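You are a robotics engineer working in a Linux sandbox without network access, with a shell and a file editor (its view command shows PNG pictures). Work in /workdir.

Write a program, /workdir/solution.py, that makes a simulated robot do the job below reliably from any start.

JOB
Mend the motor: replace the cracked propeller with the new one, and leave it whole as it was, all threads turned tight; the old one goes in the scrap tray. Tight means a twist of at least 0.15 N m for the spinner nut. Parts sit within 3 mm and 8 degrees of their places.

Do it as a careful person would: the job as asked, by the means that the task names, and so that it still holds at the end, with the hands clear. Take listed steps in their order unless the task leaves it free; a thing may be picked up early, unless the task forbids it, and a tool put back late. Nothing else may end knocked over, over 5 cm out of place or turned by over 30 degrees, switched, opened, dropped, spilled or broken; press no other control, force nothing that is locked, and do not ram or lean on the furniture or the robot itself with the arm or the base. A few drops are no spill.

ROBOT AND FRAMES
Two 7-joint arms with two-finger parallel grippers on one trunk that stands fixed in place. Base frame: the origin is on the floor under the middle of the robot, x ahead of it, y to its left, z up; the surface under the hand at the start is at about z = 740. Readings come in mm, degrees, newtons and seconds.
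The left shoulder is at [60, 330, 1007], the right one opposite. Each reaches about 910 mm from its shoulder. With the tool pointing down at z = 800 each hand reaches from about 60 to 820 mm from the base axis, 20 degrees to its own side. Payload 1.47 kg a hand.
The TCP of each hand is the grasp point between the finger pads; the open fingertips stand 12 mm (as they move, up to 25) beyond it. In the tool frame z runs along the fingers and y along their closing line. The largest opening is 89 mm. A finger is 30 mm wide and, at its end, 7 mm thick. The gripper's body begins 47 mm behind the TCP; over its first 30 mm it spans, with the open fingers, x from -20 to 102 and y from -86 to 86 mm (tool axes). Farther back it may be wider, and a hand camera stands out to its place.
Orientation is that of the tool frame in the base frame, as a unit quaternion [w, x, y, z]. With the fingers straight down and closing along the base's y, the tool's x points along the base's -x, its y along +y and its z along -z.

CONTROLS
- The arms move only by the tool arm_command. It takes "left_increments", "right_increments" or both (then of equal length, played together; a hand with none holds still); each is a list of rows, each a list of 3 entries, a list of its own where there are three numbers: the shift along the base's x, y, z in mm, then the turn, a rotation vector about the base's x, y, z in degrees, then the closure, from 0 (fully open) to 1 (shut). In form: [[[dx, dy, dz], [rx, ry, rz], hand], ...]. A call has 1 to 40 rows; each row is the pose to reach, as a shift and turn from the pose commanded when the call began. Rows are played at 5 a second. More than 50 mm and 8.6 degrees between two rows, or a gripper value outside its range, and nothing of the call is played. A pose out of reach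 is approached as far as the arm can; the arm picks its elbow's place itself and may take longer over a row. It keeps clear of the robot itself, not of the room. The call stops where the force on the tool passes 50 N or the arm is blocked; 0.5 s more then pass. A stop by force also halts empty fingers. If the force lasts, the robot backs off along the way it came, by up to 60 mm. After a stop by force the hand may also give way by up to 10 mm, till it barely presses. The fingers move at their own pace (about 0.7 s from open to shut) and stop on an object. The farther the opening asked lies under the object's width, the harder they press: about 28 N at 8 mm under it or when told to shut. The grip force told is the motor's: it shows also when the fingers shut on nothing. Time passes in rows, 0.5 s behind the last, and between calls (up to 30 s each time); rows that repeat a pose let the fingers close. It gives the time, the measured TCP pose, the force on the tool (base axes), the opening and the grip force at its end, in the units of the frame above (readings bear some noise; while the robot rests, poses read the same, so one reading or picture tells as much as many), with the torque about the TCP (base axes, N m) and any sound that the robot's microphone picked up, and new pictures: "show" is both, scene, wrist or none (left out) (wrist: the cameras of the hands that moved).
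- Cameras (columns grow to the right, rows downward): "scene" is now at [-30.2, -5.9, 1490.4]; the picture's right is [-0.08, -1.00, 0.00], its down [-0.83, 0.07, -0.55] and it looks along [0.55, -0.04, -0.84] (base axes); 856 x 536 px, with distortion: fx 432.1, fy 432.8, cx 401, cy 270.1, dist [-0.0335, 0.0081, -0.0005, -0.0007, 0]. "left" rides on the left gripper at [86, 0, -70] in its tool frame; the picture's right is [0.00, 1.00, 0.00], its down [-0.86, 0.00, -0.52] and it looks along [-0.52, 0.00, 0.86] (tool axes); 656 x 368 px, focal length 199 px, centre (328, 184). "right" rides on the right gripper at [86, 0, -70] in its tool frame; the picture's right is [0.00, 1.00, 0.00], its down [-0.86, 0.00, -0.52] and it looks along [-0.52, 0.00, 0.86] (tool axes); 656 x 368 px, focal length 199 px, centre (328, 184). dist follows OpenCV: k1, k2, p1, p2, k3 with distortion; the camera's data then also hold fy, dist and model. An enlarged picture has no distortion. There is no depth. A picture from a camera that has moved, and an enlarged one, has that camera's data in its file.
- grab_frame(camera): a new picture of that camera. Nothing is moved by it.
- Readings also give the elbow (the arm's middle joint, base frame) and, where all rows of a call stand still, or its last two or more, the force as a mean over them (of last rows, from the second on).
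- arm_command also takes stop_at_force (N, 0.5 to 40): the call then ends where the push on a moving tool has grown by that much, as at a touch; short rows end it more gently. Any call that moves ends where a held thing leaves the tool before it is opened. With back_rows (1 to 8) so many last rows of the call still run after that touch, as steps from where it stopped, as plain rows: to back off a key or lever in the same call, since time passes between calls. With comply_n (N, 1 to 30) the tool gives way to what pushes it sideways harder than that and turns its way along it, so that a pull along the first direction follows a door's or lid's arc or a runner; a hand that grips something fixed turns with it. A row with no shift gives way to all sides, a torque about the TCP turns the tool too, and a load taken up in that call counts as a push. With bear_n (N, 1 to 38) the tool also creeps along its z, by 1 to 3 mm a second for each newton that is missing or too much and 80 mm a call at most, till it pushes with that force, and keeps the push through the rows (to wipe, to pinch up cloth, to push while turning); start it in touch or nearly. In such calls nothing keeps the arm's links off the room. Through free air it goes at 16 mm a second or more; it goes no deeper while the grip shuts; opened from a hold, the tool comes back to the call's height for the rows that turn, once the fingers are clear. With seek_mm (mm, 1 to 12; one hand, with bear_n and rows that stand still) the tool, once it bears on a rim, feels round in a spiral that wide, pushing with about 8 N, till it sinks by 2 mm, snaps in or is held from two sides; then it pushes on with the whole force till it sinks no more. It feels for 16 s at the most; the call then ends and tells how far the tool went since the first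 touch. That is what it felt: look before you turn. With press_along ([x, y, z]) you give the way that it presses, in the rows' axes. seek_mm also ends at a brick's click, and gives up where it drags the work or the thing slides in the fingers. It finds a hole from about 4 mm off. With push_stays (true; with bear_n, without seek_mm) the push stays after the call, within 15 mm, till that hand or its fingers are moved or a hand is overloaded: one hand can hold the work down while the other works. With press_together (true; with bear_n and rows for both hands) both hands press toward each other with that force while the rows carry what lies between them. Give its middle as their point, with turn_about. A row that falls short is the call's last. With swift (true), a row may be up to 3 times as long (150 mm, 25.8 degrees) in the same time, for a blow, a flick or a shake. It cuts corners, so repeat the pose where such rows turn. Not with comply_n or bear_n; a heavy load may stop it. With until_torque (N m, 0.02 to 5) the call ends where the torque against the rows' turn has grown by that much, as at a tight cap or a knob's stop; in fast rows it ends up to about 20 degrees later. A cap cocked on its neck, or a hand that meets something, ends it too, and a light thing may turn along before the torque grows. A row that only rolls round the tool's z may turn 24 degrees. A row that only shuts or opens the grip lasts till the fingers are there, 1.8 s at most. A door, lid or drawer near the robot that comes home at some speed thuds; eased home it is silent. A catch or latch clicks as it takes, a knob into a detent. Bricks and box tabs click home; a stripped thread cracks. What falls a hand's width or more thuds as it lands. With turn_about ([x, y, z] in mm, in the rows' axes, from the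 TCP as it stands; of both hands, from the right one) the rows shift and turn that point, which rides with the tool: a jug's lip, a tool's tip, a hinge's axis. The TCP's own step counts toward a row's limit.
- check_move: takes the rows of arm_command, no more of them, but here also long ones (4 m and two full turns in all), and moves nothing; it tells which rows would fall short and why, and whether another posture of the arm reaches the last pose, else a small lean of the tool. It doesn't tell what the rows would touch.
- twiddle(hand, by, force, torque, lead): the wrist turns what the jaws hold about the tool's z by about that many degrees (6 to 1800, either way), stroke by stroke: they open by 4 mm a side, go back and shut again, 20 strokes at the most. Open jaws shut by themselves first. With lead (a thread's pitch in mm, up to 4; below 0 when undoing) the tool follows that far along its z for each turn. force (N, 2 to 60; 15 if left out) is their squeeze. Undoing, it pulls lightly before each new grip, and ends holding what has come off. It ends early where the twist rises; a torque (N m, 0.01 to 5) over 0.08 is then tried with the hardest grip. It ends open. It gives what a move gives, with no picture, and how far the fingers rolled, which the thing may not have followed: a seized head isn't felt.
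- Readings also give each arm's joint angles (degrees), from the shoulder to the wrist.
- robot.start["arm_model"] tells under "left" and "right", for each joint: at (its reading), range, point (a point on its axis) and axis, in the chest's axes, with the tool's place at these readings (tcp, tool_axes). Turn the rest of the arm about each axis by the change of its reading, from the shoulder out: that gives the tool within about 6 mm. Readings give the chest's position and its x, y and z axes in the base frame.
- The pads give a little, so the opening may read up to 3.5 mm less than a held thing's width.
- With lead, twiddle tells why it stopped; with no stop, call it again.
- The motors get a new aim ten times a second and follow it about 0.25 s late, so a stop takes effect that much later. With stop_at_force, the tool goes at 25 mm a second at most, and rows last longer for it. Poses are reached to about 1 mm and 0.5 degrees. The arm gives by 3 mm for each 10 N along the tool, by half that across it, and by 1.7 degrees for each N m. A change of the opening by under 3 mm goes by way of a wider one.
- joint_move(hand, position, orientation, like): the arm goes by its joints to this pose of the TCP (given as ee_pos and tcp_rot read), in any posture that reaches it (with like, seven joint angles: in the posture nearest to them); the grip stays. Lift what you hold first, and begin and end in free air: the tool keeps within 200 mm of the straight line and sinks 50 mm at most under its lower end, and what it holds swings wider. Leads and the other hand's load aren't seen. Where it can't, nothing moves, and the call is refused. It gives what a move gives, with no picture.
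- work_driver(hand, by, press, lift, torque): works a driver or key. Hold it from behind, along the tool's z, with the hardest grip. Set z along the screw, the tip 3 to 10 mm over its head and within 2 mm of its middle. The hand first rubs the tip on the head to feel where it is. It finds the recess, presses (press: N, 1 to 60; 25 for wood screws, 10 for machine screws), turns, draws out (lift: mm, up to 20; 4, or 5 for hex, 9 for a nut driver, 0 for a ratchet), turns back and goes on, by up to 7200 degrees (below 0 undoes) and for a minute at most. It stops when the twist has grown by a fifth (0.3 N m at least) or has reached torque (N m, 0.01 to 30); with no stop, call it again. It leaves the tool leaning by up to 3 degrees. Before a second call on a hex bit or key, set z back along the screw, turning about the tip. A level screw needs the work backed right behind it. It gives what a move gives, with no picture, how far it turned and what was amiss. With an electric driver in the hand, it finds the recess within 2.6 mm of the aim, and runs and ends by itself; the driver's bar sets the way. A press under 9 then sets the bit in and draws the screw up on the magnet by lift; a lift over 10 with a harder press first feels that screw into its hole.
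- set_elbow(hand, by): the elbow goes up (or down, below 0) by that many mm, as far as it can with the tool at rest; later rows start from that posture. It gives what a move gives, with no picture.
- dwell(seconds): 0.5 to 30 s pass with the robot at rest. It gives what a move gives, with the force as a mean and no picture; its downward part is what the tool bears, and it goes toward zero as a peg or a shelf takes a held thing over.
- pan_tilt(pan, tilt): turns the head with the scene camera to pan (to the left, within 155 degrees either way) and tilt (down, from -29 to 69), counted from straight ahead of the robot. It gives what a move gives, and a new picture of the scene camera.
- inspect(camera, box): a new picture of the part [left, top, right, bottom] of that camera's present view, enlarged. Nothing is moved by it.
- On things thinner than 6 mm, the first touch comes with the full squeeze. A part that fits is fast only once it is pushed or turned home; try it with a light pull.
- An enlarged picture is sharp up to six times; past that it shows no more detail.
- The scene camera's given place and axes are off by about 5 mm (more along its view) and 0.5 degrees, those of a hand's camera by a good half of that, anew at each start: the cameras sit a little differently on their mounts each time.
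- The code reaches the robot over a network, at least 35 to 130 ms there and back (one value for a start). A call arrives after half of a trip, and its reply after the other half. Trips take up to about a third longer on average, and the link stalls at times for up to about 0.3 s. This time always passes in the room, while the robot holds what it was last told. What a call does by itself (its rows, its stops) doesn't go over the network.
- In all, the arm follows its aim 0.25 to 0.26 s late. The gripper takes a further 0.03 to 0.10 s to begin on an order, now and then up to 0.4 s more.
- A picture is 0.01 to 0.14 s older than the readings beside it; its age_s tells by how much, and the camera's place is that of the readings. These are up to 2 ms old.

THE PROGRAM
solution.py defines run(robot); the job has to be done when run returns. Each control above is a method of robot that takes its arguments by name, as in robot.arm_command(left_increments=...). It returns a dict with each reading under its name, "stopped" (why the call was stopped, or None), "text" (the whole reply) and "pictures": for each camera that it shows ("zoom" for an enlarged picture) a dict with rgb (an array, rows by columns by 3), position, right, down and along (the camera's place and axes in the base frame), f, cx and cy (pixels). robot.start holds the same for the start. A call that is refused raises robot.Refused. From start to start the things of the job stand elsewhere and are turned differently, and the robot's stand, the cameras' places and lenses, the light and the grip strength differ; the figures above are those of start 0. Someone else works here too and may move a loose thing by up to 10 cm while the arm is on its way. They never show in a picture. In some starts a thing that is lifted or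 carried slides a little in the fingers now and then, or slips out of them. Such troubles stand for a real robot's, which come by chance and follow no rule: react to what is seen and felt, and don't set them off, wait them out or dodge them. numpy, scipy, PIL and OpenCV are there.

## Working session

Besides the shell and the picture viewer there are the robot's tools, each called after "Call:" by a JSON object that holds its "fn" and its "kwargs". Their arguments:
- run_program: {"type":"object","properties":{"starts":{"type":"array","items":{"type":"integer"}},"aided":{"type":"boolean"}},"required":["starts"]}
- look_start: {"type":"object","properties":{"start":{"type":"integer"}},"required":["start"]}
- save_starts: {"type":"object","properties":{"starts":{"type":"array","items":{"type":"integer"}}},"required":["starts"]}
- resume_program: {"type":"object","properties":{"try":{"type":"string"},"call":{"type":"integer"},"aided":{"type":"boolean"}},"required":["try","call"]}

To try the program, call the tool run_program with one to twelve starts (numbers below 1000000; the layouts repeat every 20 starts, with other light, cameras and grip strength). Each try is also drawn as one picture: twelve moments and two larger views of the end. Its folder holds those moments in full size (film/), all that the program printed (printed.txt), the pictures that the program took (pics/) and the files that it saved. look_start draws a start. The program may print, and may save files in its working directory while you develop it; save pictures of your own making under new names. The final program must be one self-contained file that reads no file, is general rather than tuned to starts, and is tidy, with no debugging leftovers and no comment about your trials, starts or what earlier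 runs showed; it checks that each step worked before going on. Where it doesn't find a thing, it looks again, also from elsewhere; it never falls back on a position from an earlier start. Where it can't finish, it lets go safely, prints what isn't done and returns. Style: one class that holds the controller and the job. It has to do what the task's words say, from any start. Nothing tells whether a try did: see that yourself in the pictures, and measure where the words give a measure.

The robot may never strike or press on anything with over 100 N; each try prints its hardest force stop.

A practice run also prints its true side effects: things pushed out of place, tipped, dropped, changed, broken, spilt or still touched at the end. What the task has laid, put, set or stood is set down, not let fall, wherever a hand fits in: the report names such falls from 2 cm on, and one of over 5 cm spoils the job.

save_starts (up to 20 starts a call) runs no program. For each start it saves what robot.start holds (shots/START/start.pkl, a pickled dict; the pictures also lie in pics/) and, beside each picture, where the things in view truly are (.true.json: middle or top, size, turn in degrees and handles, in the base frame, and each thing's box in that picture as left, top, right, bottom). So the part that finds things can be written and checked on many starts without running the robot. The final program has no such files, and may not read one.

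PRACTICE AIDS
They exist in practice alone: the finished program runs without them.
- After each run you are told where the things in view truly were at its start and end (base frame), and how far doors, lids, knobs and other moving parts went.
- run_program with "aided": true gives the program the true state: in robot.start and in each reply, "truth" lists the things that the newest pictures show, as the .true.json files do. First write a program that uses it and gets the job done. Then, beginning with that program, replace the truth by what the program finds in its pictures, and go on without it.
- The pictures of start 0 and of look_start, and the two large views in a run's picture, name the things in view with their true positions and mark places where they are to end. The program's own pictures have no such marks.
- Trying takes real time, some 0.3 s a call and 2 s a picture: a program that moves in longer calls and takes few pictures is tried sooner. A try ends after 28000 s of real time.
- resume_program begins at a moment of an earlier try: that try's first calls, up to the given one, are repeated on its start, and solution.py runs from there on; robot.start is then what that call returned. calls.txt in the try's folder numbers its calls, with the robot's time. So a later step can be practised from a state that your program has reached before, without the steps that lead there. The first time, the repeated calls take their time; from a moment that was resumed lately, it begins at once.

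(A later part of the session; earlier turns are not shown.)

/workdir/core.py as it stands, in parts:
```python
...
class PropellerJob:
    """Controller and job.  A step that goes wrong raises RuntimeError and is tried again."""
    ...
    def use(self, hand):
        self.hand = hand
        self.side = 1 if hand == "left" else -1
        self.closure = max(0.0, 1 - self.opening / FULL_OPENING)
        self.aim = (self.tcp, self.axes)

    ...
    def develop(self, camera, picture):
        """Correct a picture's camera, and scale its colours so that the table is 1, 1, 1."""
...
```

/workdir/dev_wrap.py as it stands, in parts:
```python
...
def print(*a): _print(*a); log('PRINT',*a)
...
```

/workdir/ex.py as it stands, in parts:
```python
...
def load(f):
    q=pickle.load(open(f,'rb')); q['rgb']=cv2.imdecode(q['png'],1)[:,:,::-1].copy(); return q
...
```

```bash
cd /workdir && sed -n 900,1010p core.py; cat dev_wrap.py; cat build.py; cat drops.py; cat ev.sh; cat ex.py; ls runs
```

```text
            self.pick_from_table(thing)
        else:
            raise RuntimeError("the cracked propeller is not seen on the shaft")
        for _ in range(4):
            guess = self.seen["tray"]
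            self.carry(guess, self.yaw_along(guess, guess[3]))
            tray = self.find(self.look(), "tray", guess, 130)
            if tray is None:
                self.set_aside()
                self.park()
                self.search_table(["tray"])
                raise RuntimeError("the tray was not where it had been")
            self.seen["tray"] = tray
            if np.linalg.norm(tray[:2] - guess[:2]) < 10 and abs(self.blade_angle(tray[3] - guess[3])) < 9:
                break
        rest = TRAY_FLOOR + TABLE_GRIP
        self.move(self.at(self.aim[0], TRAY_RIM + rest + 5), step=18, hold=1)
        self.lower(rest - 12, force=7)
        if self.tcp[2] > self.table + rest + 10:
            raise RuntimeError("the cracked propeller does not reach the tray's floor")
        self.release()
        self.move(hold=2)
        view = self.look()
        tray = self.find(view, "tray", tray, 130)
        if tray is None or self.match(view, thing, self.at(tray, TRAY_FLOOR + HUB_HALF_HEIGHT), 28) is None:
            raise RuntimeError("the cracked propeller is not seen in the tray")

    def fit_new_propeller(self):
        self.choose_hand(self.seen["new propeller"])
        for _ in range(5):
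            error = self.new_propeller_error()
            if error is None:
                self.thread_new_propeller()
                continue
            lift, twist = error
            if lift < 2 and abs(twist) < 3:
                return
            yaw = self.yaw_along(self.axis, self.blade_yaw + twist, self.yaw)
            if self.grasp("new propeller", self.at(self.axis, HUB_SEAT + max(lift, 0) + HUB_GRIP), yaw):
                self.move(self.aim[0], yaw - twist)
                self.move(bear_n=6)
                self.release()
        raise RuntimeError("the new propeller does not sit straight")

    def refit_nut(self):
        self.choose_hand()
        height = self.feel_nut()
        if height is None:
            self.fit_new_propeller()
            self.pick_from_table("nut")
        yaw = 200 if self.hand == "left" else -40
        if height is None:
            self.start_nut(yaw)
        else:
            self.surround_nut(height, yaw)
        tight = self.tighten_nut(yaw)
        self.move(opening=NUT_WIDTH + 14)
        height, error = self.feel_nut(), self.new_propeller_error()
        if not tight or height is None or height > NUT_SEAT + 0.8:
            fault = "the nut did not come home tight"
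        elif error is None or abs(error[1]) > 6:
            fault = "the new propeller has turned"
        else:
            return
        self.remove_nut()
        raise RuntimeError(fault)

    # ------------------------------------------------------------------ the job

    def clear_hand(self):
        """After a setback: set down what is held, open the fingers and rise."""
        try:
            if self.held:
                self.set_aside()
            self.move(opening=min(FULL_OPENING, max(self.opening + 10, 40)), hold=3)
            self.rise(LOOK)
        except (RuntimeError, self.robot.Refused) as trouble:
            print("While letting go:", trouble)

    def attempt(self, step):
        for _ in range(5):
            try:
                step()
                return True
            except (RuntimeError, self.robot.Refused) as trouble:
                print("Setback:", trouble)
                self.clear_hand()
        return False

    def run(self):
        steps = [("finding the things", self.survey),
                 ("locating the motor", self.locate_motor),
                 ("taking the nut off", self.remove_nut),
                 ("scrapping the cracked propeller", self.scrap_old_propeller),
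                 ("fitting the new propeller", self.fit_new_propeller),
                 ("screwing the nut on tight", self.refit_nut)]
        while steps and self.attempt(steps[0][1]):
            steps.pop(0)
        self.attempt(self.park)
        print("Not done: " + "; ".join(name for name, _ in steps) if steps else "The motor is mended.")


def run(robot):
    PropellerJob(robot).run()


import pickle, time
LOG=open('log.txt','w')
np.set_printoptions(suppress=True,linewidth=200,precision=2)
def log(*a): _print(*a,file=LOG,flush=True)
_print=print
def print(*a): _print(*a); log('PRINT',*a)
NAMES={'nut':'spinner nut','tray':'scrap tray','stand':'spinner nut'}
class Dev(PropellerJob):
    n=0; k=0; truth={}; tag=''
    def call(s,control,**a):
        s.k+=1
        try: r=super().call(control,**a)
        except s.robot.Refused as e: log('REFUSED',control,e); raise
        for o in r.get('truth') or []: s.truth[o['name']]=o
        if control in('grab_frame','inspect'): return r
        h=s.hand; y,t=s.attitude(s.axes)
        ex=[l[:420] for l in r['text'].split('\n') if l and not l.startswith(('left_','right_','t:','chest','head pan','truth')) and 'joints allow' not in l]
        log('#%d'%s.k,control if control!='arm_command' else 'mv',{k:v for k,v in a.items() if 'incr' not in k and k not in('hand','position','orientation','like')} or '',h[0],r.get('t'),s.tcp,'y%.1f'%y,t[:2].round(1),'F',r.get(h+'_wrist_force'),'Tz',r.get(h+'_torque',[0]*3)[2],'o',s.opening,r.get(h+'_gripper_force'),'j7',s.state[h+'_joint angles'][6],ex or '')
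        return r
    def develop(s,cam,p):
        s.n+=1; q=dict(p); q['png']=cv2.imencode('.png',q.pop('rgb')[:,:,::-1])[1]
        q.update(truth={o['name']:o for o in s.state.get('truth') or []},hand=s.hand,cam=cam,tcp=s.tcp,R=s.axes,mount=s.mount,shift=s.shift[cam].copy(),white=None if cam not in s.white else s.white[cam].copy(),opening=s.opening)
        pickle.dump(q,open('d%03d_%s.pkl'%(s.n,s.tag+('_scene' if cam=='scene' else '')),'wb'))
        log('  pic',s.n,cam,p['rgb'].shape[:2],p['f'])
        return super().develop(cam,p)
    def cmp(s,what,thing,q):
        t=s.truth.get(NAMES.get(thing,thing))
        log('  SEE',what,thing,q,'%.2f'%getattr(s,'score',0),'' if t is None else ('truth',t['centre'],t['yaw'],t['tilt']),'' if t is None or q is None else 'ERR %s %.1f'%((q[:3]-t['centre']).round(1),s.blade_angle(q[3]-t['yaw']))); return q
    def match(s,v,thing,*a,**k): return s.cmp('match',thing,super().match(v,thing,*a,**k))
    def fit_blades(s,v,p): q=s.cmp('fit','new propeller',super().fit_blades(v,p)); log('     q',np.array(getattr(s,'fit',0))); return q
    def fit_nut(s,*a): q=super().fit_nut(*a); return s.cmp('fit(%s other %.2f at %s)'%(a[1:],s.other,a[0][:2].round()),'nut',q)
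    def attempt(s,step):
        s.tag=step.__name__; log('STEP',s.tag); ok=super().attempt(step)
        return ok
    def locate_motor(s):
        super().locate_motor(); log('AXIS',s.hand,s.axis,s.blade_yaw,s.table,s.mount,s.shift[s.hand],s.shift['scene'])
def run(robot):
    j=Dev(robot); j.run(); j.call('grab_frame',camera='scene')
    log('END',[(n,t['centre'],t['yaw'],t['tilt']) for n,t in j.truth.items() if n in('spinner nut','new propeller','cracked propeller','scrap tray')])
import sys
src=open('core.py').read()
def rep(a,b):
    global src
    assert a in src,a; src=src.replace(a,b)
rep("        return best[1]","        self.score=best[0]; return best[1]")
rep("        return pose if score > 0.","        self.score=score; self.other=min(lying[0],standing[0])\n        return pose if score > 0.")
rep("        return pose if np.median","        self.fit=(np.median(np.abs(fit.fun)),fit.x[4],clear.mean())\n        return pose if np.median")
open('solution.py','w').write(src+open('dev_wrap.py').read()+''.join(open(f).read() for f in sys.argv[1:]))

DROPS={'nut':3,'cracked propeller':1,'new propeller':1}
class Dropper(Dev):
    rng=None
    def call(s,control,**a):
        key=s.hand+'_increments'
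        if s.rng is None: s.rng=np.random.default_rng(int(abs(s.state['left_ee_pos'][0]*1000+s.robot.start['pictures']['scene']['position'][0]*1000)))
        if control=='arm_command' and s.held and DROPS.get(s.held,0)>0 and len(a)==1 and np.linalg.norm(a[key][-1][0])>15 and s.rng.random()<0.4 and abs(s.attitude(s.axes)[1]).max()<10:
            rows=a[key]; k=int(s.rng.integers(1,max(2,min(len(rows)-1,30))))
            if np.abs(rows[k-1][1][:2]).max()<10:
                DROPS[s.held]-=1; p=rows[k-1]
                a[key]=rows[:k]+[[p[0],p[1],0.5]]*4+[[p[0],p[1],1.0]]*5
                r=super().call(control,**a); r['stopped']='dropped'; log('DROP',s.held,s.tcp,'axis',s.axis[:2].round()); return r
        return super().call(control,**a)
def run(robot):
    j=Dropper(robot); j.run(); j.call('grab_frame',camera='scene')
    log('END',[(n,t['centre'],t['yaw'],t['tilt']) for n,t in j.truth.items() if n in('spinner nut','new propeller','cracked propeller','scrap tray')])
#!/bin/bash
grep -E "DROP|PRINT|SEE fit\(|AXIS|joint_move|pan_tilt${2:+|$2}" runs/$1/log.txt | sed -E "s/  SEE //; s/'truth', //; s/ +/ /g; s/\.0([],])/\1/g; s/ F .* o / o /" | cut -c1-${3:-150}
import sys,pickle,cv2,glob,numpy as np
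def load(f):
    q=pickle.load(open(f,'rb')); q['rgb']=cv2.imdecode(q['png'],1)[:,:,::-1].copy(); return q
def sheet(ims,cols,out,scale=1.0):
    ims=[cv2.resize(i,None,fx=scale,fy=scale,interpolation=cv2.INTER_AREA) for i in ims]
    H=max(i.shape[0] for i in ims); W=max(i.shape[1] for i in ims); M=np.zeros((-(-len(ims)//cols)*H,cols*W,3),np.uint8)
    for k,i in enumerate(ims): M[k//cols*H:k//cols*H+i.shape[0],k%cols*W:k%cols*W+i.shape[1]]=i
    cv2.imwrite(out,M[:,:,::-1])
if __name__=='__main__':
    ims=[]
    for f in sys.argv[4:]:
        i=load(f)['rgb']; i=cv2.resize(i,(656,int(656*i.shape[0]/i.shape[1])),interpolation=cv2.INTER_AREA); cv2.putText(i,f[5:-4],(4,16),0,0.6,(255,255,0),2); ims.append(i)
    sheet(ims,int(sys.argv[2]),sys.argv[1],float(sys.argv[3]))
002_start4
003_start4
004_start4
005_start4
006_start4
007_start4
008_start4
009_start4
010_start4
011_start13
011_start7
012_start13
012_start7
013_start0
013_start1
013_start2
013_start3
013_start5
013_start6
013_start7
013_start8
013_start9
014_start10
014_start11
014_start16
015_start100
015_start101
015_start102
015_start103
015_start104
015_start105
015_start106
015_start107
015_start108
015_start109
015_start110
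015_start112
016_start112
017_start112
018_start120
018_start121
018_start125
018_start127
018_start128
018_start133
018_start134
018_start137
018_start138
018_start139
019_start104
019_start139
019_start141
019_start147
019_start154
019_start156
```

```bash
cd /workdir && grep -n "def find_nut" -A 75 tmp/core_v1.py
```

```text
421:    def find_nut(self, view, centre, reach):
422-        """The pose of the nut standing on the table within reach of a centre, or None.
423-
424-        It is as grey as the table, but has a seam of shadow at its foot and a glint on top.
425-        """
426-        centre = self.at(centre, 0)
427-        blur = 0.6 * view["f"] / np.linalg.norm(centre - view["position"])
428-        image = cv2.GaussianBlur(view["image"], (0, 0), max(blur, 0.3))
429-        high, low = image.max(-1), image.min(-1)
430-        plain = (high > 0.42) & (high - low < 0.25 * high)
431-        layers = np.dstack([np.log(image.mean(-1) + 0.05), plain]).astype(np.float32)
432-        points = self.grid(centre, reach, 1.5)
433-        toward = view["position"] - points
434-        facing = np.degrees(np.arctan2(toward[..., 1], toward[..., 0]))
435-        seams, plains = [], []
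436-        for angle in range(-100, 101, 20):
437-            out = self.rays(facing + angle)
438-            body, foot, ground = (self.sample(view, points + out * radius + UP * z, layers)
439-                                  for radius, z in ((8, 22), (13.3, 0.5), (19, 0)))
440-            seams.append(np.minimum(ground[..., 0], body[..., 0] + 0.05) - foot[..., 0])
441-            plains += [body[..., 1], body[..., 1], foot[..., 1], ground[..., 1]]
442-        crown = np.array([self.sample(view, points + spot, layers)
443-                          for spot in self.grid(26 * UP, 6, 3).reshape(-1, 3)])
444-        glint = crown[..., 0].max(0) - self.sample(view, points + 13 * self.rays(facing) + 12 * UP, layers)[..., 0]
445-        score = (np.sort(np.clip(seams, -0.3, 0.25), 0)[:8].mean(0) + 0.3 * np.clip(glint, 0, 0.4)
446-                 - 0.7 * (2 - np.mean(plains, 0) - crown[..., 1].mean(0)))
447-        index = np.unravel_index(score.argmax(), score.shape)
448-        return np.append(points[index], 0) if score[index] > 0.19 else None
449-
450-    def fit_nut(self, view, pose):
451-        """The exact place of the standing nut from the near edge of its base."""
452-        light = cv2.GaussianBlur(np.log(view["image"].mean(-1) + 0.05), (0, 0), 1)
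453-        place = self.at(pose, 2)
454-        for span in (4.0, 2.0, 1.5):
455-            toward = view["position"] - place
456-            out = self.rays(np.degrees(np.arctan2(toward[1], toward[0])) + np.arange(-75, 76, 3))
457-            ticks = np.arange(-span, span + 0.05, 0.1)
458-            profiles = self.sample(view, place + out[:, None] * (12.6 + ticks[:, None]), light)
459-            fall = -np.gradient(ndimage.gaussian_filter(profiles, (1.5, 2), mode="nearest"), axis=1)
460-            weights = np.maximum(fall, 0) ** 3 + 1e-12
461-            beyond = weights @ ticks / weights.sum(1)
462-            place[:2] += least_squares(lambda shift: out[:, :2] @ shift - beyond, np.zeros(2),
463-                                       loss="soft_l1", f_scale=0.2).x
464-        return np.append(self.at(place, 0), 0)
465-
466-    def find_screws(self, view, plate):
467-        """Pairs of a screw's number and its pixel, for the screws of the plate that show whole."""
468-        step = 0.3
469-        points = self.grid(plate, 80, step)
470-        image = cv2.GaussianBlur(self.sample(view, points), (0, 0), 1)
471-        blue = self.colours(image)["blue"]
472-        radius = np.linalg.norm(self.grid(np.zeros(3), 7.5, step), axis=-1)
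473-        ring, core = np.float32((radius > 5.7) & (radius <= 7.5)), np.float32(radius <= 3)
474-        labels, count = ndimage.label(
475-            (cv2.filter2D(np.float32(blue), -1, ring / ring.sum()) > 0.9)
476-            & (cv2.filter2D(np.float32(~blue & (image[..., 0] > 0.55)), -1, core / core.sum()) > 0.75))
477-        expected = SCREWS @ self.turn(plate[3]).T + plate[:3]
478-        found = []
479-        for label in range(1, count + 1):
480-            head = points[labels == label].mean(0)
481-            window = np.linalg.norm(points - head, axis=-1) < 10
482-            spots, red = points[window], image[window, 0]
483-            for _ in range(2):
484-                away = np.linalg.norm(spots - head, axis=-1)
485-                dark, bright = np.median(red[(away > 6) & (away < 7.5)]), np.median(red[away < 4])
486-                weights = np.clip(2.5 * (red - dark) / (bright - dark) - 0.5, 0, 1) * (away < 6)
487-                head = weights @ spots / weights.sum()
488-            misses = np.linalg.norm(expected - head, axis=1)
489-            if misses.min() < 20:
490-                found.append((misses.argmin(), self.project(view, head)))
491-        return found
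492-
493-    def find(self, view, thing, centre, reach):
494-        """The pose of a thing on the table within reach of a centre, or None."""
495-        if thing == "nut":
496-            return self.find_nut(view, centre, reach)
```

```bash
cd /workdir && for s in 139 141; do echo == $s; ./ev.sh 019_start$s "" 130 | head -70; done
```

```text
== 139
#2 joint_move l 4.5 [ 329.8 579.5 1109.7] y129.9 [-0. 0.1] o 88.9 0.1 j7 -92.3 
#4 joint_move r 8.5 [ 329.5 -580.5 1109.6] y-130.1 [0.1 0.2] o 89.0 0.1 j7 -92.2 
AXIS right [564.67 30.36 747.72] 90.0560354941171 739.5207152497603 [ 0.47 1.25 0.95 0.23 -0.22 -0.25] [-0.12 0.79 0.22] [ 1.86 -4
DROP nut [498.3 30.4 856.1] axis [565. 30.]
PRINT Setback: the nut slipped out of the fingers
fit(('right',) other 0.32 at [516. 30.]) nut [514.3 29.9 752.1 354. 104. ] 0.52 ([516, 30, 752], 79, 98) ERR [-1.7 -0.1 0.1] -85.0
DROP nut [505.2 30.9 841.2] axis [565. 30.]
PRINT Setback: the nut slipped out of the fingers
fit(('right',) other 0.21 at [615. -79.]) nut [625.7 -75.85 752.1 342. 104. ] 0.38 ([155, 47, 58], -6, 99) ERR [ 470.7 -122.8 694.
fit(('right',) other 0.17 at [530. -48.]) nut None 0.24 ([155, 47, 58], -6, 99) 
fit(('right',) other 0.16 at [528. -24.]) nut None 0.22 ([155, 47, 58], -6, 99) 
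fit(('right',) other 0.20 at [ 662. -100.]) nut None 0.20 ([155, 47, 58], -6, 99) 
fit(('right',) other 0.30 at [ 662. -168.]) nut [ 640.2 -187.85 755.4 0. 0. ] 0.36 ([155, 47, 58], -6, 99) ERR [ 485.2 -234.8 697.
fit(('right',) other 0.21 at [ 662. -178.]) nut None 0.25 ([155, 47, 58], -7, 99) 
fit(('right',) other 0.04 at [ 662. -110.]) nut None 0.17 ([155, 47, 58], -9, 100) 
fit(('right',) other 0.15 at [ 660. -316.]) nut [ 646.95 -301.85 752.1 348. 104. ] 0.27 ([155, 47, 58], -11, 101) ERR [ 492. -348.
fit(('right',) other 0.23 at [ 517. -294.]) nut [ 524.95 -310.35 752.1 354. 104. ] 0.33 ([155, 47, 58], -11, 101) ERR [ 370. -357.
fit(('right',) other 0.11 at [ 507. -302.]) nut [ 507.2 -305.85 752.1 189. 104. ] 0.32 ([155, 47, 58], -11, 101) ERR [ 352.2 -352.
fit(('right',) other 0.27 at [ 565. -298.]) nut [ 571.95 -306.1 752.1 183. 104. ] 0.37 ([155, 47, 58], -11, 101) ERR [ 417. -353.1
fit(('right',) other 0.11 at [ 508. -302.]) nut [ 509.95 -305.6 752.1 186. 104. ] 0.32 ([155, 47, 58], -11, 101) ERR [ 355. -352.6
fit(('right',) other 0.13 at [ 508. -300.]) nut [ 524.95 -305.35 752.1 351. 104. ] 0.32 ([155, 47, 58], -11, 101) ERR [ 370. -352.
fit(('right',) other 0.14 at [ 509. -303.]) nut [ 524.95 -303.1 752.1 0. 104. ] 0.31 ([155, 47, 58], -11, 101) ERR [ 370. -350.1 6
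fit(('right',) other 0.11 at [ 507. -301.]) nut [ 524.7 -303.85 752.1 3. 104. ] 0.35 ([155, 47, 58], -11, 101) ERR [ 369.7 -350.8 
fit(('right',) other 0.14 at [ 507. -300.]) nut [ 507.2 -306.1 752.1 189. 104. ] 0.31 ([155, 47, 58], -12, 101) ERR [ 352.2 -353.1
fit(('right',) other 0.30 at [ 573. -294.]) nut [ 572.2 -305.85 752.1 180. 104. ] 0.36 ([155, 47, 58], -12, 101) ERR [ 417.2 -352.
fit(('right',) other 0.11 at [ 508. -300.]) nut [ 510.2 -305.85 752.1 189. 104. ] 0.33 ([155, 47, 58], -12, 101) ERR [ 355.2 -352.
fit(('right',) other 0.10 at [ 506. -298.]) nut [ 511.2 -306.85 752.1 195. 104. ] 0.30 ([155, 47, 58], -12, 101) ERR [ 356.2 -353.
PRINT Setback: the nut could not be picked up
fit(('right',) other 0.12 at [ 505. -301.]) nut [ 524.95 -302.85 752.1 3. 104. ] 0.33 ([155, 47, 58], -12, 101) ERR [ 370. -349.8 
fit(('right',) other 0.12 at [ 507. -303.]) nut [ 524.95 -305.1 752.1 -6. 104. ] 0.33 ([155, 47, 58], -12, 101) ERR [ 370. -352.1 
fit(('right',) other 0.13 at [ 509. -303.]) nut [ 524.45 -305.6 752.1 351. 104. ] 0.31 ([155, 47, 58], -12, 101) ERR [ 369.5 -352.
fit(('right',) other 0.09 at [ 508. -304.]) nut [ 524.7 -303.1 752.1 0. 104. ] 0.31 ([155, 47, 58], -12, 101) ERR [ 369.7 -350.1 6
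fit(('right',) other 0.11 at [ 509. -301.]) nut [ 524.95 -305.1 752.1 -6. 104. ] 0.33 ([155, 47, 58], -12, 101) ERR [ 370. -352.1 
fit(('right',) other 0.11 at [ 507. -301.]) nut [ 524.95 -303.35 752.1 0. 104. ] 0.31 ([155, 47, 58], -12, 101) ERR [ 370. -350.4 
PRINT Setback: the nut could not be picked up
fit(('right',) other 0.13 at [ 507. -301.]) nut [ 507.45 -305.85 752.1 189. 104. ] 0.31 ([155, 47, 58], -12, 101) ERR [ 352.5 -352
fit(('right',) other 0.30 at [ 583. -294.]) nut [ 587.7 -307.1 755.4 0. 0. ] 0.30 ([155, 47, 58], -12, 101) ERR [ 432.7 -354.1 697
fit(('right',) other 0.09 at [ 506. -301.]) nut [ 510.45 -305.6 752.1 186. 104. ] 0.34 ([155, 47, 58], -12, 101) ERR [ 355.5 -352.
fit(('right',) other 0.12 at [ 506. -300.]) nut [ 511.45 -306.6 752.1 192. 104. ] 0.30 ([155, 47, 58], -12, 101) ERR [ 356.5 -353.
fit(('right',) other 0.09 at [ 505. -301.]) nut [ 524.7 -303.35 752.1 0. 104. ] 0.32 ([155, 47, 58], -12, 101) ERR [ 369.7 -350.4 
fit(('right',) other 0.11 at [ 509. -299.]) nut [ 524.45 -305.1 752.1 -3. 104. ] 0.33 ([155, 47, 58], -12, 101) ERR [ 369.5 -352.1
fit(('right',) other 0.03 at [ 538. -209.]) nut None 0.13 ([155, 47, 58], -12, 101) 
fit(('right',) other 0.13 at [ 506. -301.]) nut [ 507.45 -306.1 752.1 189. 104. ] 0.33 ([155, 47, 58], -12, 101) ERR [ 352.5 -353.
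fit(('right',) other 0.28 at [ 575. -296.]) nut [ 571.95 -306.35 752.1 183. 104. ] 0.36 ([155, 47, 58], -12, 101) ERR [ 417. -353.
fit(('right',) other 0.11 at [ 508. -302.]) nut [ 509.95 -307.1 752.1 192. 104. ] 0.33 ([155, 47, 58], -12, 101) ERR [ 355. -354.1
fit(('right',) other 0.26 at [ 574. -295.]) nut [ 576.7 -305.1 752.1 186. 104. ] 0.35 ([155, 47, 58], -12, 101) ERR [ 421.7 -352.1
fit(('right',) other 0.11 at [ 509. -301.]) nut [ 507.7 -304.85 752.1 186. 104. ] 0.33 ([155, 47, 58], -12, 101) ERR [ 352.7 -351.
fit(('right',) other 0.09 at [ 506. -299.]) nut [ 523.7 -304.85 752.1 -3. 104. ] 0.34 ([155, 47, 58], -12, 101) ERR [ 368.7 -351.8
PRINT Setback: the nut could not be picked up
#369 joint_move r 850.5 [ 329.8 -580.4 1110.4] y-130.1 [0.1 0.3] o 48.4 0.0 j7 -92.3 
PRINT Not done: taking the nut off; scrapping the cracked propeller; fitting the new propeller; screwing the nut on tight
== 141
#2 joint_move l 3.1 [ 329.6 580.5 1110.5] y130.2 [0.3 0.1] o 88.7 0.0 j7 -92.0 
#4 joint_move r 7.4 [ 330.4 -579.9 1109.4] y-129.8 [0. 0.1] o 88.7 0.1 j7 -92.5 
AXIS right [464.87 -69.99 748.34] 90.00566877543636 740.1395125683518 [-1.61 1.3 -0.66 0.16 0.26 0.09] [ 0.04 -0.95 -0.22] [-10.51
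DROP nut [363.8 -70.2 828. ] axis [465. -70.]
PRINT Setback: the nut slipped out of the fingers
fit(('right',) other 0.10 at [ 494. -156.]) nut [ 492.8 -154.7 752. 264. 104. ] 0.33 ([387, -96, 752], 70, 106) ERR [105.8 -58.7 0
fit(('right',) other 0.09 at [429. -95.]) nut [425.55 -75.45 752. 240. 104. ] 0.29 ([387, -96, 752], 70, 106) ERR [38.6 20.6 0. ] 
fit(('right',) other 0.25 at [386. -99.]) nut [387.55 -96.95 752. 324. 104. ] 0.50 ([387, -96, 752], 70, 106) ERR [ 0.6 -0.9 0. ] 
fit(('right',) other 0.27 at [ 384. -103.]) nut [387.3 -97.7 752. 324. 104. ] 0.52 ([387, -96, 752], 70, 106) ERR [ 0.3 -1.7 0. ] 
DROP nut [380.1 -91.4 824.2] axis [465. -70.]
PRINT Setback: the nut slipped out of the fingers
fit(('right',) other 0.21 at [ 422. -133.]) nut [ 425.6 -134.15 752. 105. 104. ] 0.51 ([425, -134, 752], -17, 101) ERR [ 0.6 -0.2 
fit(('right',) other 0.22 at [488. -90.]) nut [483.6 -69.4 752. 261. 104. ] 0.33 ([425, -134, 752], -17, 101) ERR [58.6 64.6 0. ] 
fit(('right',) other 0.20 at [446. -23.]) nut [459.85 -39.9 752. 87. 104. ] 0.35 ([425, -134, 752], -17, 101) ERR [34.9 94.1 0. ] 
fit(('right',) other 0.35 at [ 476. -114.]) nut [ 474.1 -107.4 755.3 0. 0. ] 0.36 ([425, -134, 752], -17, 101) ERR [49.1 26.6 3.3]
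fit(('right',) other 0.14 at [454. -97.]) nut [456.6 -75.9 752. 93. 104. ] 0.32 ([425, -134, 752], -17, 101) ERR [31.6 58.1 0. ] -
PRINT Setback: the nut is not found
fit(('right',) other 0.34 at [ 423. -136.]) nut [ 425.85 -133.9 752. 108. 104. ] 0.53 ([425, -134, 752], -17, 101) ERR [0.9 0.1 0.
fit(('right',) other 0.22 at [488. -92.]) nut None 0.22 ([425, -134, 752], -17, 101) 
fit(('right',) other 0.28 at [ 426. -138.]) nut [ 424.6 -134.4 752. 108. 104. ] 0.54 ([425, -134, 752], -17, 101) ERR [-0.4 -0.4 0
fit(('right',) other 0.27 at [ 425. -134.]) nut [ 424.85 -133.9 752. 111. 104. ] 0.54 ([425, -134, 752], -17, 101) ERR [-0.1 0.1 0
DROP nut [ 428.6 -142.7 777.4] axis [465. -70.]
PRINT Setback: the arm stopped short: dropped
PRINT While letting go: the nut slipped out of the fingers
PRINT Setback: the arm stopped short: stopped in row 3 (right hand): the held thing left the tool; the commanded pose is now the m
#184 joint_move r 491.7 [ 329.6 -580.3 1109.7] y-129.9 [-0. -0.1] o 40.1 0.0 j7 -92.4 
PRINT Not done: taking the nut off; scrapping the cracked propeller; fitting the new propeller; screwing the nut on tight
```

```bash
cd /workdir && cat off.py; cat n1.py | head -60; ls runs/019_start139 | head -20; ls runs/019_start139 | wc -l
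```

```text
import pickle,json,glob,time,re,numpy as np,cv2,importlib
from ex import load,sheet
np.set_printoptions(suppress=True,linewidth=200,precision=2)
src=open('core.py').read()
src=src.replace("        return best[1]","        self.score=best[0]; return best[1]").replace("best = (least, None)","best = (0.05, None)").replace("        return np.append(points[index], 0) if score[index] >","        self.score=score[index]; self.smap=(score,points)\n        return np.append(points[index], 0) if score[index] >").replace("        return pose if np.median","        self.fit=(np.median(np.abs(fit.fun)),fit.x[4],clear.mean())\n        return pose if np.median")
exec(src)
class Fake:
    def __init__(s,start): s.start=start
S0=pickle.load(open('shots/0/start.pkl','rb'))
def job(): return PropellerJob(Fake(S0))
def view(j,p,cam):
    if 'tcp' in p:
        j.state[j.hand+'_ee_pos']=p['tcp']; q=Rotation.from_matrix(p['R']).as_quat(); j.state[j.hand+'_tcp_rot']=[q[3],*q[:3]]
    return j.develop(cam,p)
from off import *
import sys
NUT=np.array([[0,12.8],[11.5,12.8],[12,12.3],[16,11.7],[20,10.3],[24,8.0],[27.5,5.2],[30,2.4]])
BAND=11.5
def nut_edges(self,lie,toward):
    """points about nut's middle and their directions"""
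    along=lie
    side=np.cross(along,toward); side/=np.linalg.norm(side); front=np.cross(side,along)
    def out(a): a=np.asarray(a); return np.cos(a)[...,None]*front+np.sin(a)[...,None]*side
    P=[];T=[];W=[]
    def add(z,r,a,dz,dr,da,w):
        z,r,a,dz,dr,da=[x.ravel() for x in np.broadcast_arrays(z,r,a,dz,dr,da)]
        P.append((z-15.5)[:,None]*along+r[:,None]*out(a)); T.append(dz[:,None]*along+dr[:,None]*out(a)+da[:,None]*out(a+np.pi/2)); W.append(np.full(len(z),w))
    add(np.array([[2.5],[5.75],[9]]),12.8,np.radians(np.arange(-70,71,10)),1,0,0,1)
    half=np.radians(np.arange(-85,86,10))
    add(np.array([[0],[BAND]]),12.8,half,0,0,1,1)
    if along@toward<0: add(0,12.8,half+np.pi,0,0,1,1)
    z=np.arange(1,30.1,1.5); r=np.interp(z,*NUT.T); s=np.where(z>BAND+1,(np.interp(z+1,*NUT.T)-np.interp(z-1,*NUT.T))/2,0)
    c=s*(along@toward)/(front@toward); ok=np.abs(c)<1
    a=np.arccos(c[ok])
    add(z[ok],r[ok],np.array([a,-a]),1,s[ok],0,1)
    return np.vstack(P),np.vstack(T)
def field(view,centre,sig,eps=0.03):
    scale=view['f']/((centre-view['position'])@view['along'])
    light=np.log(view['image'].mean(-1)+0.05)
    gy,gx=(ndimage.gaussian_filter(light,0.3*scale,order=o)*scale for o in((1,0),(0,1)))
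    e=np.dstack([gx*gx-gy*gy,2*gx*gy])/(gx*gx+gy*gy+eps**2)[...,None]
    return cv2.GaussianBlur(e.astype(np.float32),(0,0),sig*scale)
def axis(self,h,t): return np.sin(np.radians(t))*self.rays(h)+np.cos(np.radians(t))*UP
def fit(self,view,centre,reach=12,floor=740):
    toward=view['position']-centre; toward/=np.linalg.norm(toward)
    out=[]
    E=[field(view,centre,s) for s in(0.8,0.4)]
    def score(e,c,half,step,h,t):
        P,T=nut_edges(self,axis(self,h,t),toward)
        c=np.array([c[0],c[1],floor+(12.2 if t else 15.5)])
        d=self.project(view,c+P+T)-self.project(view,c+P); a=2*np.arctan2(d[:,1],d[:,0])
        G=self.grid(c,half,step).reshape(-1,3)
        s=-(self.sample(view,G[:,None]+P,e)*np.c_[np.cos(a),np.sin(a)]).sum(-1).mean(-1)
        return s.max(),G[s.argmax()],h,t
    for H in([(0,0)],[(h,104) for h in range(0,360,12)]):
        b=max((score(E[0],centre,reach,1.25,h,t) for h,t in H),key=lambda x:x[0])
        b=max((score(E[1],b[1],2,0.25,b[2]+dh,b[3]) for dh in((0,) if not b[3] else range(-9,10,3))),key=lambda x:x[0])
        out.append(b)
    return out,toward
def draw(self,view,b,toward):
    im=view['rgb'].copy(); P,T=nut_edges(self,axis(self,b[2],b[3]),toward)
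    for p in self.project(view,b[1]+P): cv2.circle(im,(int(p[0]*8-4),int(p[1]*8-4)),8,(0,255,0),-1,shift=3)
    return im
def load_view(f):
    p=load(f); j=job(); j.use(p['hand']); j.mount=p['mount']; j.shift[p['cam']]=p['shift']
    if p['cast'] is not None: j.cast[p['cam']]=p['cast']
    return j,view(j,p,p['cam']),p
if __name__=='__main__':
    ims=[]; rng=np.random.default_rng(0)
    fs=sorted(glob.glob('runs/018_*/d*_drop?.pkl'))+sorted(glob.glob('runs/015_*/d*refit_nut.pkl'))
    for f in fs:
        if load(f)['f']<300: continue
        j,v,p=load_view(f); t=p['truth'].get('spinner nut')
        if not t: continue
calls.txt
d001_survey_scene.pkl
d002_locate_motor.pkl
d003_locate_motor.pkl
d004_locate_motor.pkl
d005_locate_motor.pkl
d006_locate_motor.pkl
d007_locate_motor.pkl
d008_locate_motor.pkl
d009_remove_nut.pkl
d010_remove_nut.pkl
d011_remove_nut.pkl
d012_remove_nut.pkl
d013_remove_nut.pkl
d014_remove_nut.pkl
d015_remove_nut.pkl
d016_remove_nut.pkl
d017_remove_nut.pkl
d018_remove_nut.pkl
d019_remove_nut.pkl
87
```

```bash
cd /workdir && cat > off.py <<'EOF'
import pickle,json,glob,time,re,numpy as np,cv2,importlib,sys
from ex import load,sheet
np.set_printoptions(suppress=True,linewidth=200,precision=2)
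src=open('core.py').read()
src=src.replace("        return best[1]","        self.score=best[0]; return best[1]")
exec(src)
class Fake:
    def __init__(s,start): s.start=start
S0=pickle.load(open('shots/0/start.pkl','rb'))
def job(): return PropellerJob(Fake(S0))
def view(j,p,cam):
    if 'tcp' in p:
        j.state[j.hand+'_ee_pos']=p['tcp']; q=Rotation.from_matrix(p['R']).as_quat(); j.state[j.hand+'_tcp_rot']=[q[3],*q[:3]]
    return j.develop(cam,p)
def load_view(f,j=None):
    p=load(f); j=j or job(); j.use(p['hand']); j.mount=p['mount']; j.shift[p['cam']]=p['shift']
    if p.get('white') is not None: j.white[p['cam']]=p['white'].copy()
    return j,view(j,p,p['cam']),p
def replay(run):
    """yield (file, job, view, p) for all pictures of a run in order, keeping the white balance"""
    j=job()
    for f in sorted(glob.glob(run+'/d[0-9]*.pkl')):
        try: j,v,p=load_view(f,j)
        except Exception as e: print(f,'ERR',repr(e)); continue
        yield f,j,v,p
def centre_spot(v,z=752):
    h,w=v['rgb'].shape[:2]
    d=v['along']+v['right']*(w/2-v['cx'])/v['f']+v['down']*(h/2-v['cy'])/v['f']
    return v['position']+d*(z-v['position'][2])/d[2]
EOF
cat > m1.py <<'EOF'
from off import *
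from collections import Counter
rows=[]
for run in sorted(glob.glob('runs/01[3-9]_*')):
    c=Counter()
    for f in sorted(glob.glob(run+'/d[0-9]*.pkl')):
        p=pickle.load(open(f,'rb'))
        if 'locate' in f or 'survey' in f: continue
        zoom=p['f']>(500 if p['cam']=='scene' else 250)
        c[(p['cam']=='scene',zoom,bool(p['truth']))]+=1
    print(run,dict(c))
EOF
python3 m1.py
```

```text
Traceback (most recent call last):
  File "/workdir/m1.py", line 9, in <module>
    zoom=p['f']>(500 if p['cam']=='scene' else 250)
                        ~^^^^^^^
KeyError: 'cam'
```

```bash
cd /workdir && sed -i "s/runs\/01\[3-9\]_\*/runs\/01[5-9]_*/" m1.py && python3 m1.py
```

```text
runs/015_start100 {(False, False, True): 10, (False, True, True): 2}
runs/015_start101 {(False, False, True): 10, (False, True, True): 2}
runs/015_start102 {(False, False, True): 8, (False, True, True): 2}
runs/015_start103 {(False, False, True): 9, (False, True, True): 3}
runs/015_start104 {(False, False, True): 7, (False, True, True): 1}
runs/015_start105 {(False, False, True): 7, (False, True, True): 2}
runs/015_start106 {(False, False, True): 10, (False, True, True): 2}
runs/015_start107 {(False, False, True): 10, (False, True, True): 2}
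runs/015_start108 {(False, False, True): 8, (False, True, True): 2}
runs/015_start109 {(False, False, True): 10, (False, True, True): 2}
runs/015_start110 {(False, False, True): 7, (False, True, True): 2}
runs/015_start112 {}
runs/016_start112 {(True, False, True): 1, (False, False, True): 1}
runs/017_start112 {(True, False, True): 1, (False, False, True): 6, (False, True, True): 6}
runs/018_start120 {(True, False, True): 3, (False, False, True): 2, (False, True, True): 6}
runs/018_start121 {(True, False, True): 1, (False, False, True): 1, (False, True, True): 3}
runs/018_start125 {(True, False, True): 1, (False, False, True): 1}
runs/018_start127 {(True, False, True): 5, (False, False, True): 5, (False, True, True): 15}
runs/018_start128 {(True, False, True): 2, (False, False, True): 2, (False, True, True): 3}
runs/018_start133 {(True, False, True): 5, (False, False, True): 5, (False, True, True): 12}
runs/018_start134 {}
runs/018_start137 {(True, False, True): 2, (False, False, True): 2, (False, True, True): 3}
runs/018_start138 {(True, False, True): 1, (False, False, True): 1, (False, True, True): 3}
runs/018_start139 {}
runs/019_start104 {(False, False, True): 28, (False, True, True): 15}
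runs/019_start139 {(False, False, True): 33, (False, True, True): 39}
runs/019_start141 {(False, False, True): 12, (False, True, True): 13}
runs/019_start147 {(False, False, True): 21, (False, True, True): 9}
runs/019_start154 {(False, False, True): 23, (False, True, True): 38}
runs/019_start156 {(False, False, True): 30, (False, True, True): 47}
```

```bash
cd /workdir && cat > m2.py <<'EOF'
from off import *
data=[]
for run in sorted(glob.glob('runs/01[5-9]_*')):
    for f,j,v,p in replay(run):
        if 'locate' in f or 'survey' in f or p['cam']=='scene' or p['f']<250: continue
        t=p['truth'].get('spinner nut'); spot=centre_spot(v)
        if 'fit_new' in f or 'fit_prop' in f: 
            pass
        data.append(dict(f=f,view={k:v[k] for k in v if k not in('png','truth','rgb')},spot=spot,truth=t,shape=v['rgb'].shape))
        data[-1]['view']['image']=data[-1]['view']['image'].astype(np.float16)
print(len(data))
pickle.dump(data,open('tmp/zooms.pkl','wb'))
from collections import Counter
print(Counter((d['f'].split('_',2)[2][:-4],d['truth'] is not None and np.linalg.norm(d['truth']['centre'][:2]-d['spot'][:2])<25 and d['truth']['centre'][2]<770) for d in data))
EOF
time python3 m2.py; ls -la tmp/zooms.pkl
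```

```text
234
Counter({('remove_nut', np.False_): 127, ('remove_nut', True): 24, ('drop0', True): 21, ('fit_new_propeller', np.False_): 17, ('refit_nut', True): 14, ('drop1', True): 9, ('lying', True): 6, ('drop2', True): 6, ('drop3', True): 6, ('drop4', True): 3, ('refit_nut', np.False_): 1})
-rw-r--r-- 1 agent agent 339223556 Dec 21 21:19 tmp/zooms.pkl
real	0m24.993s
user	0m22.841s
sys	0m2.109s
```

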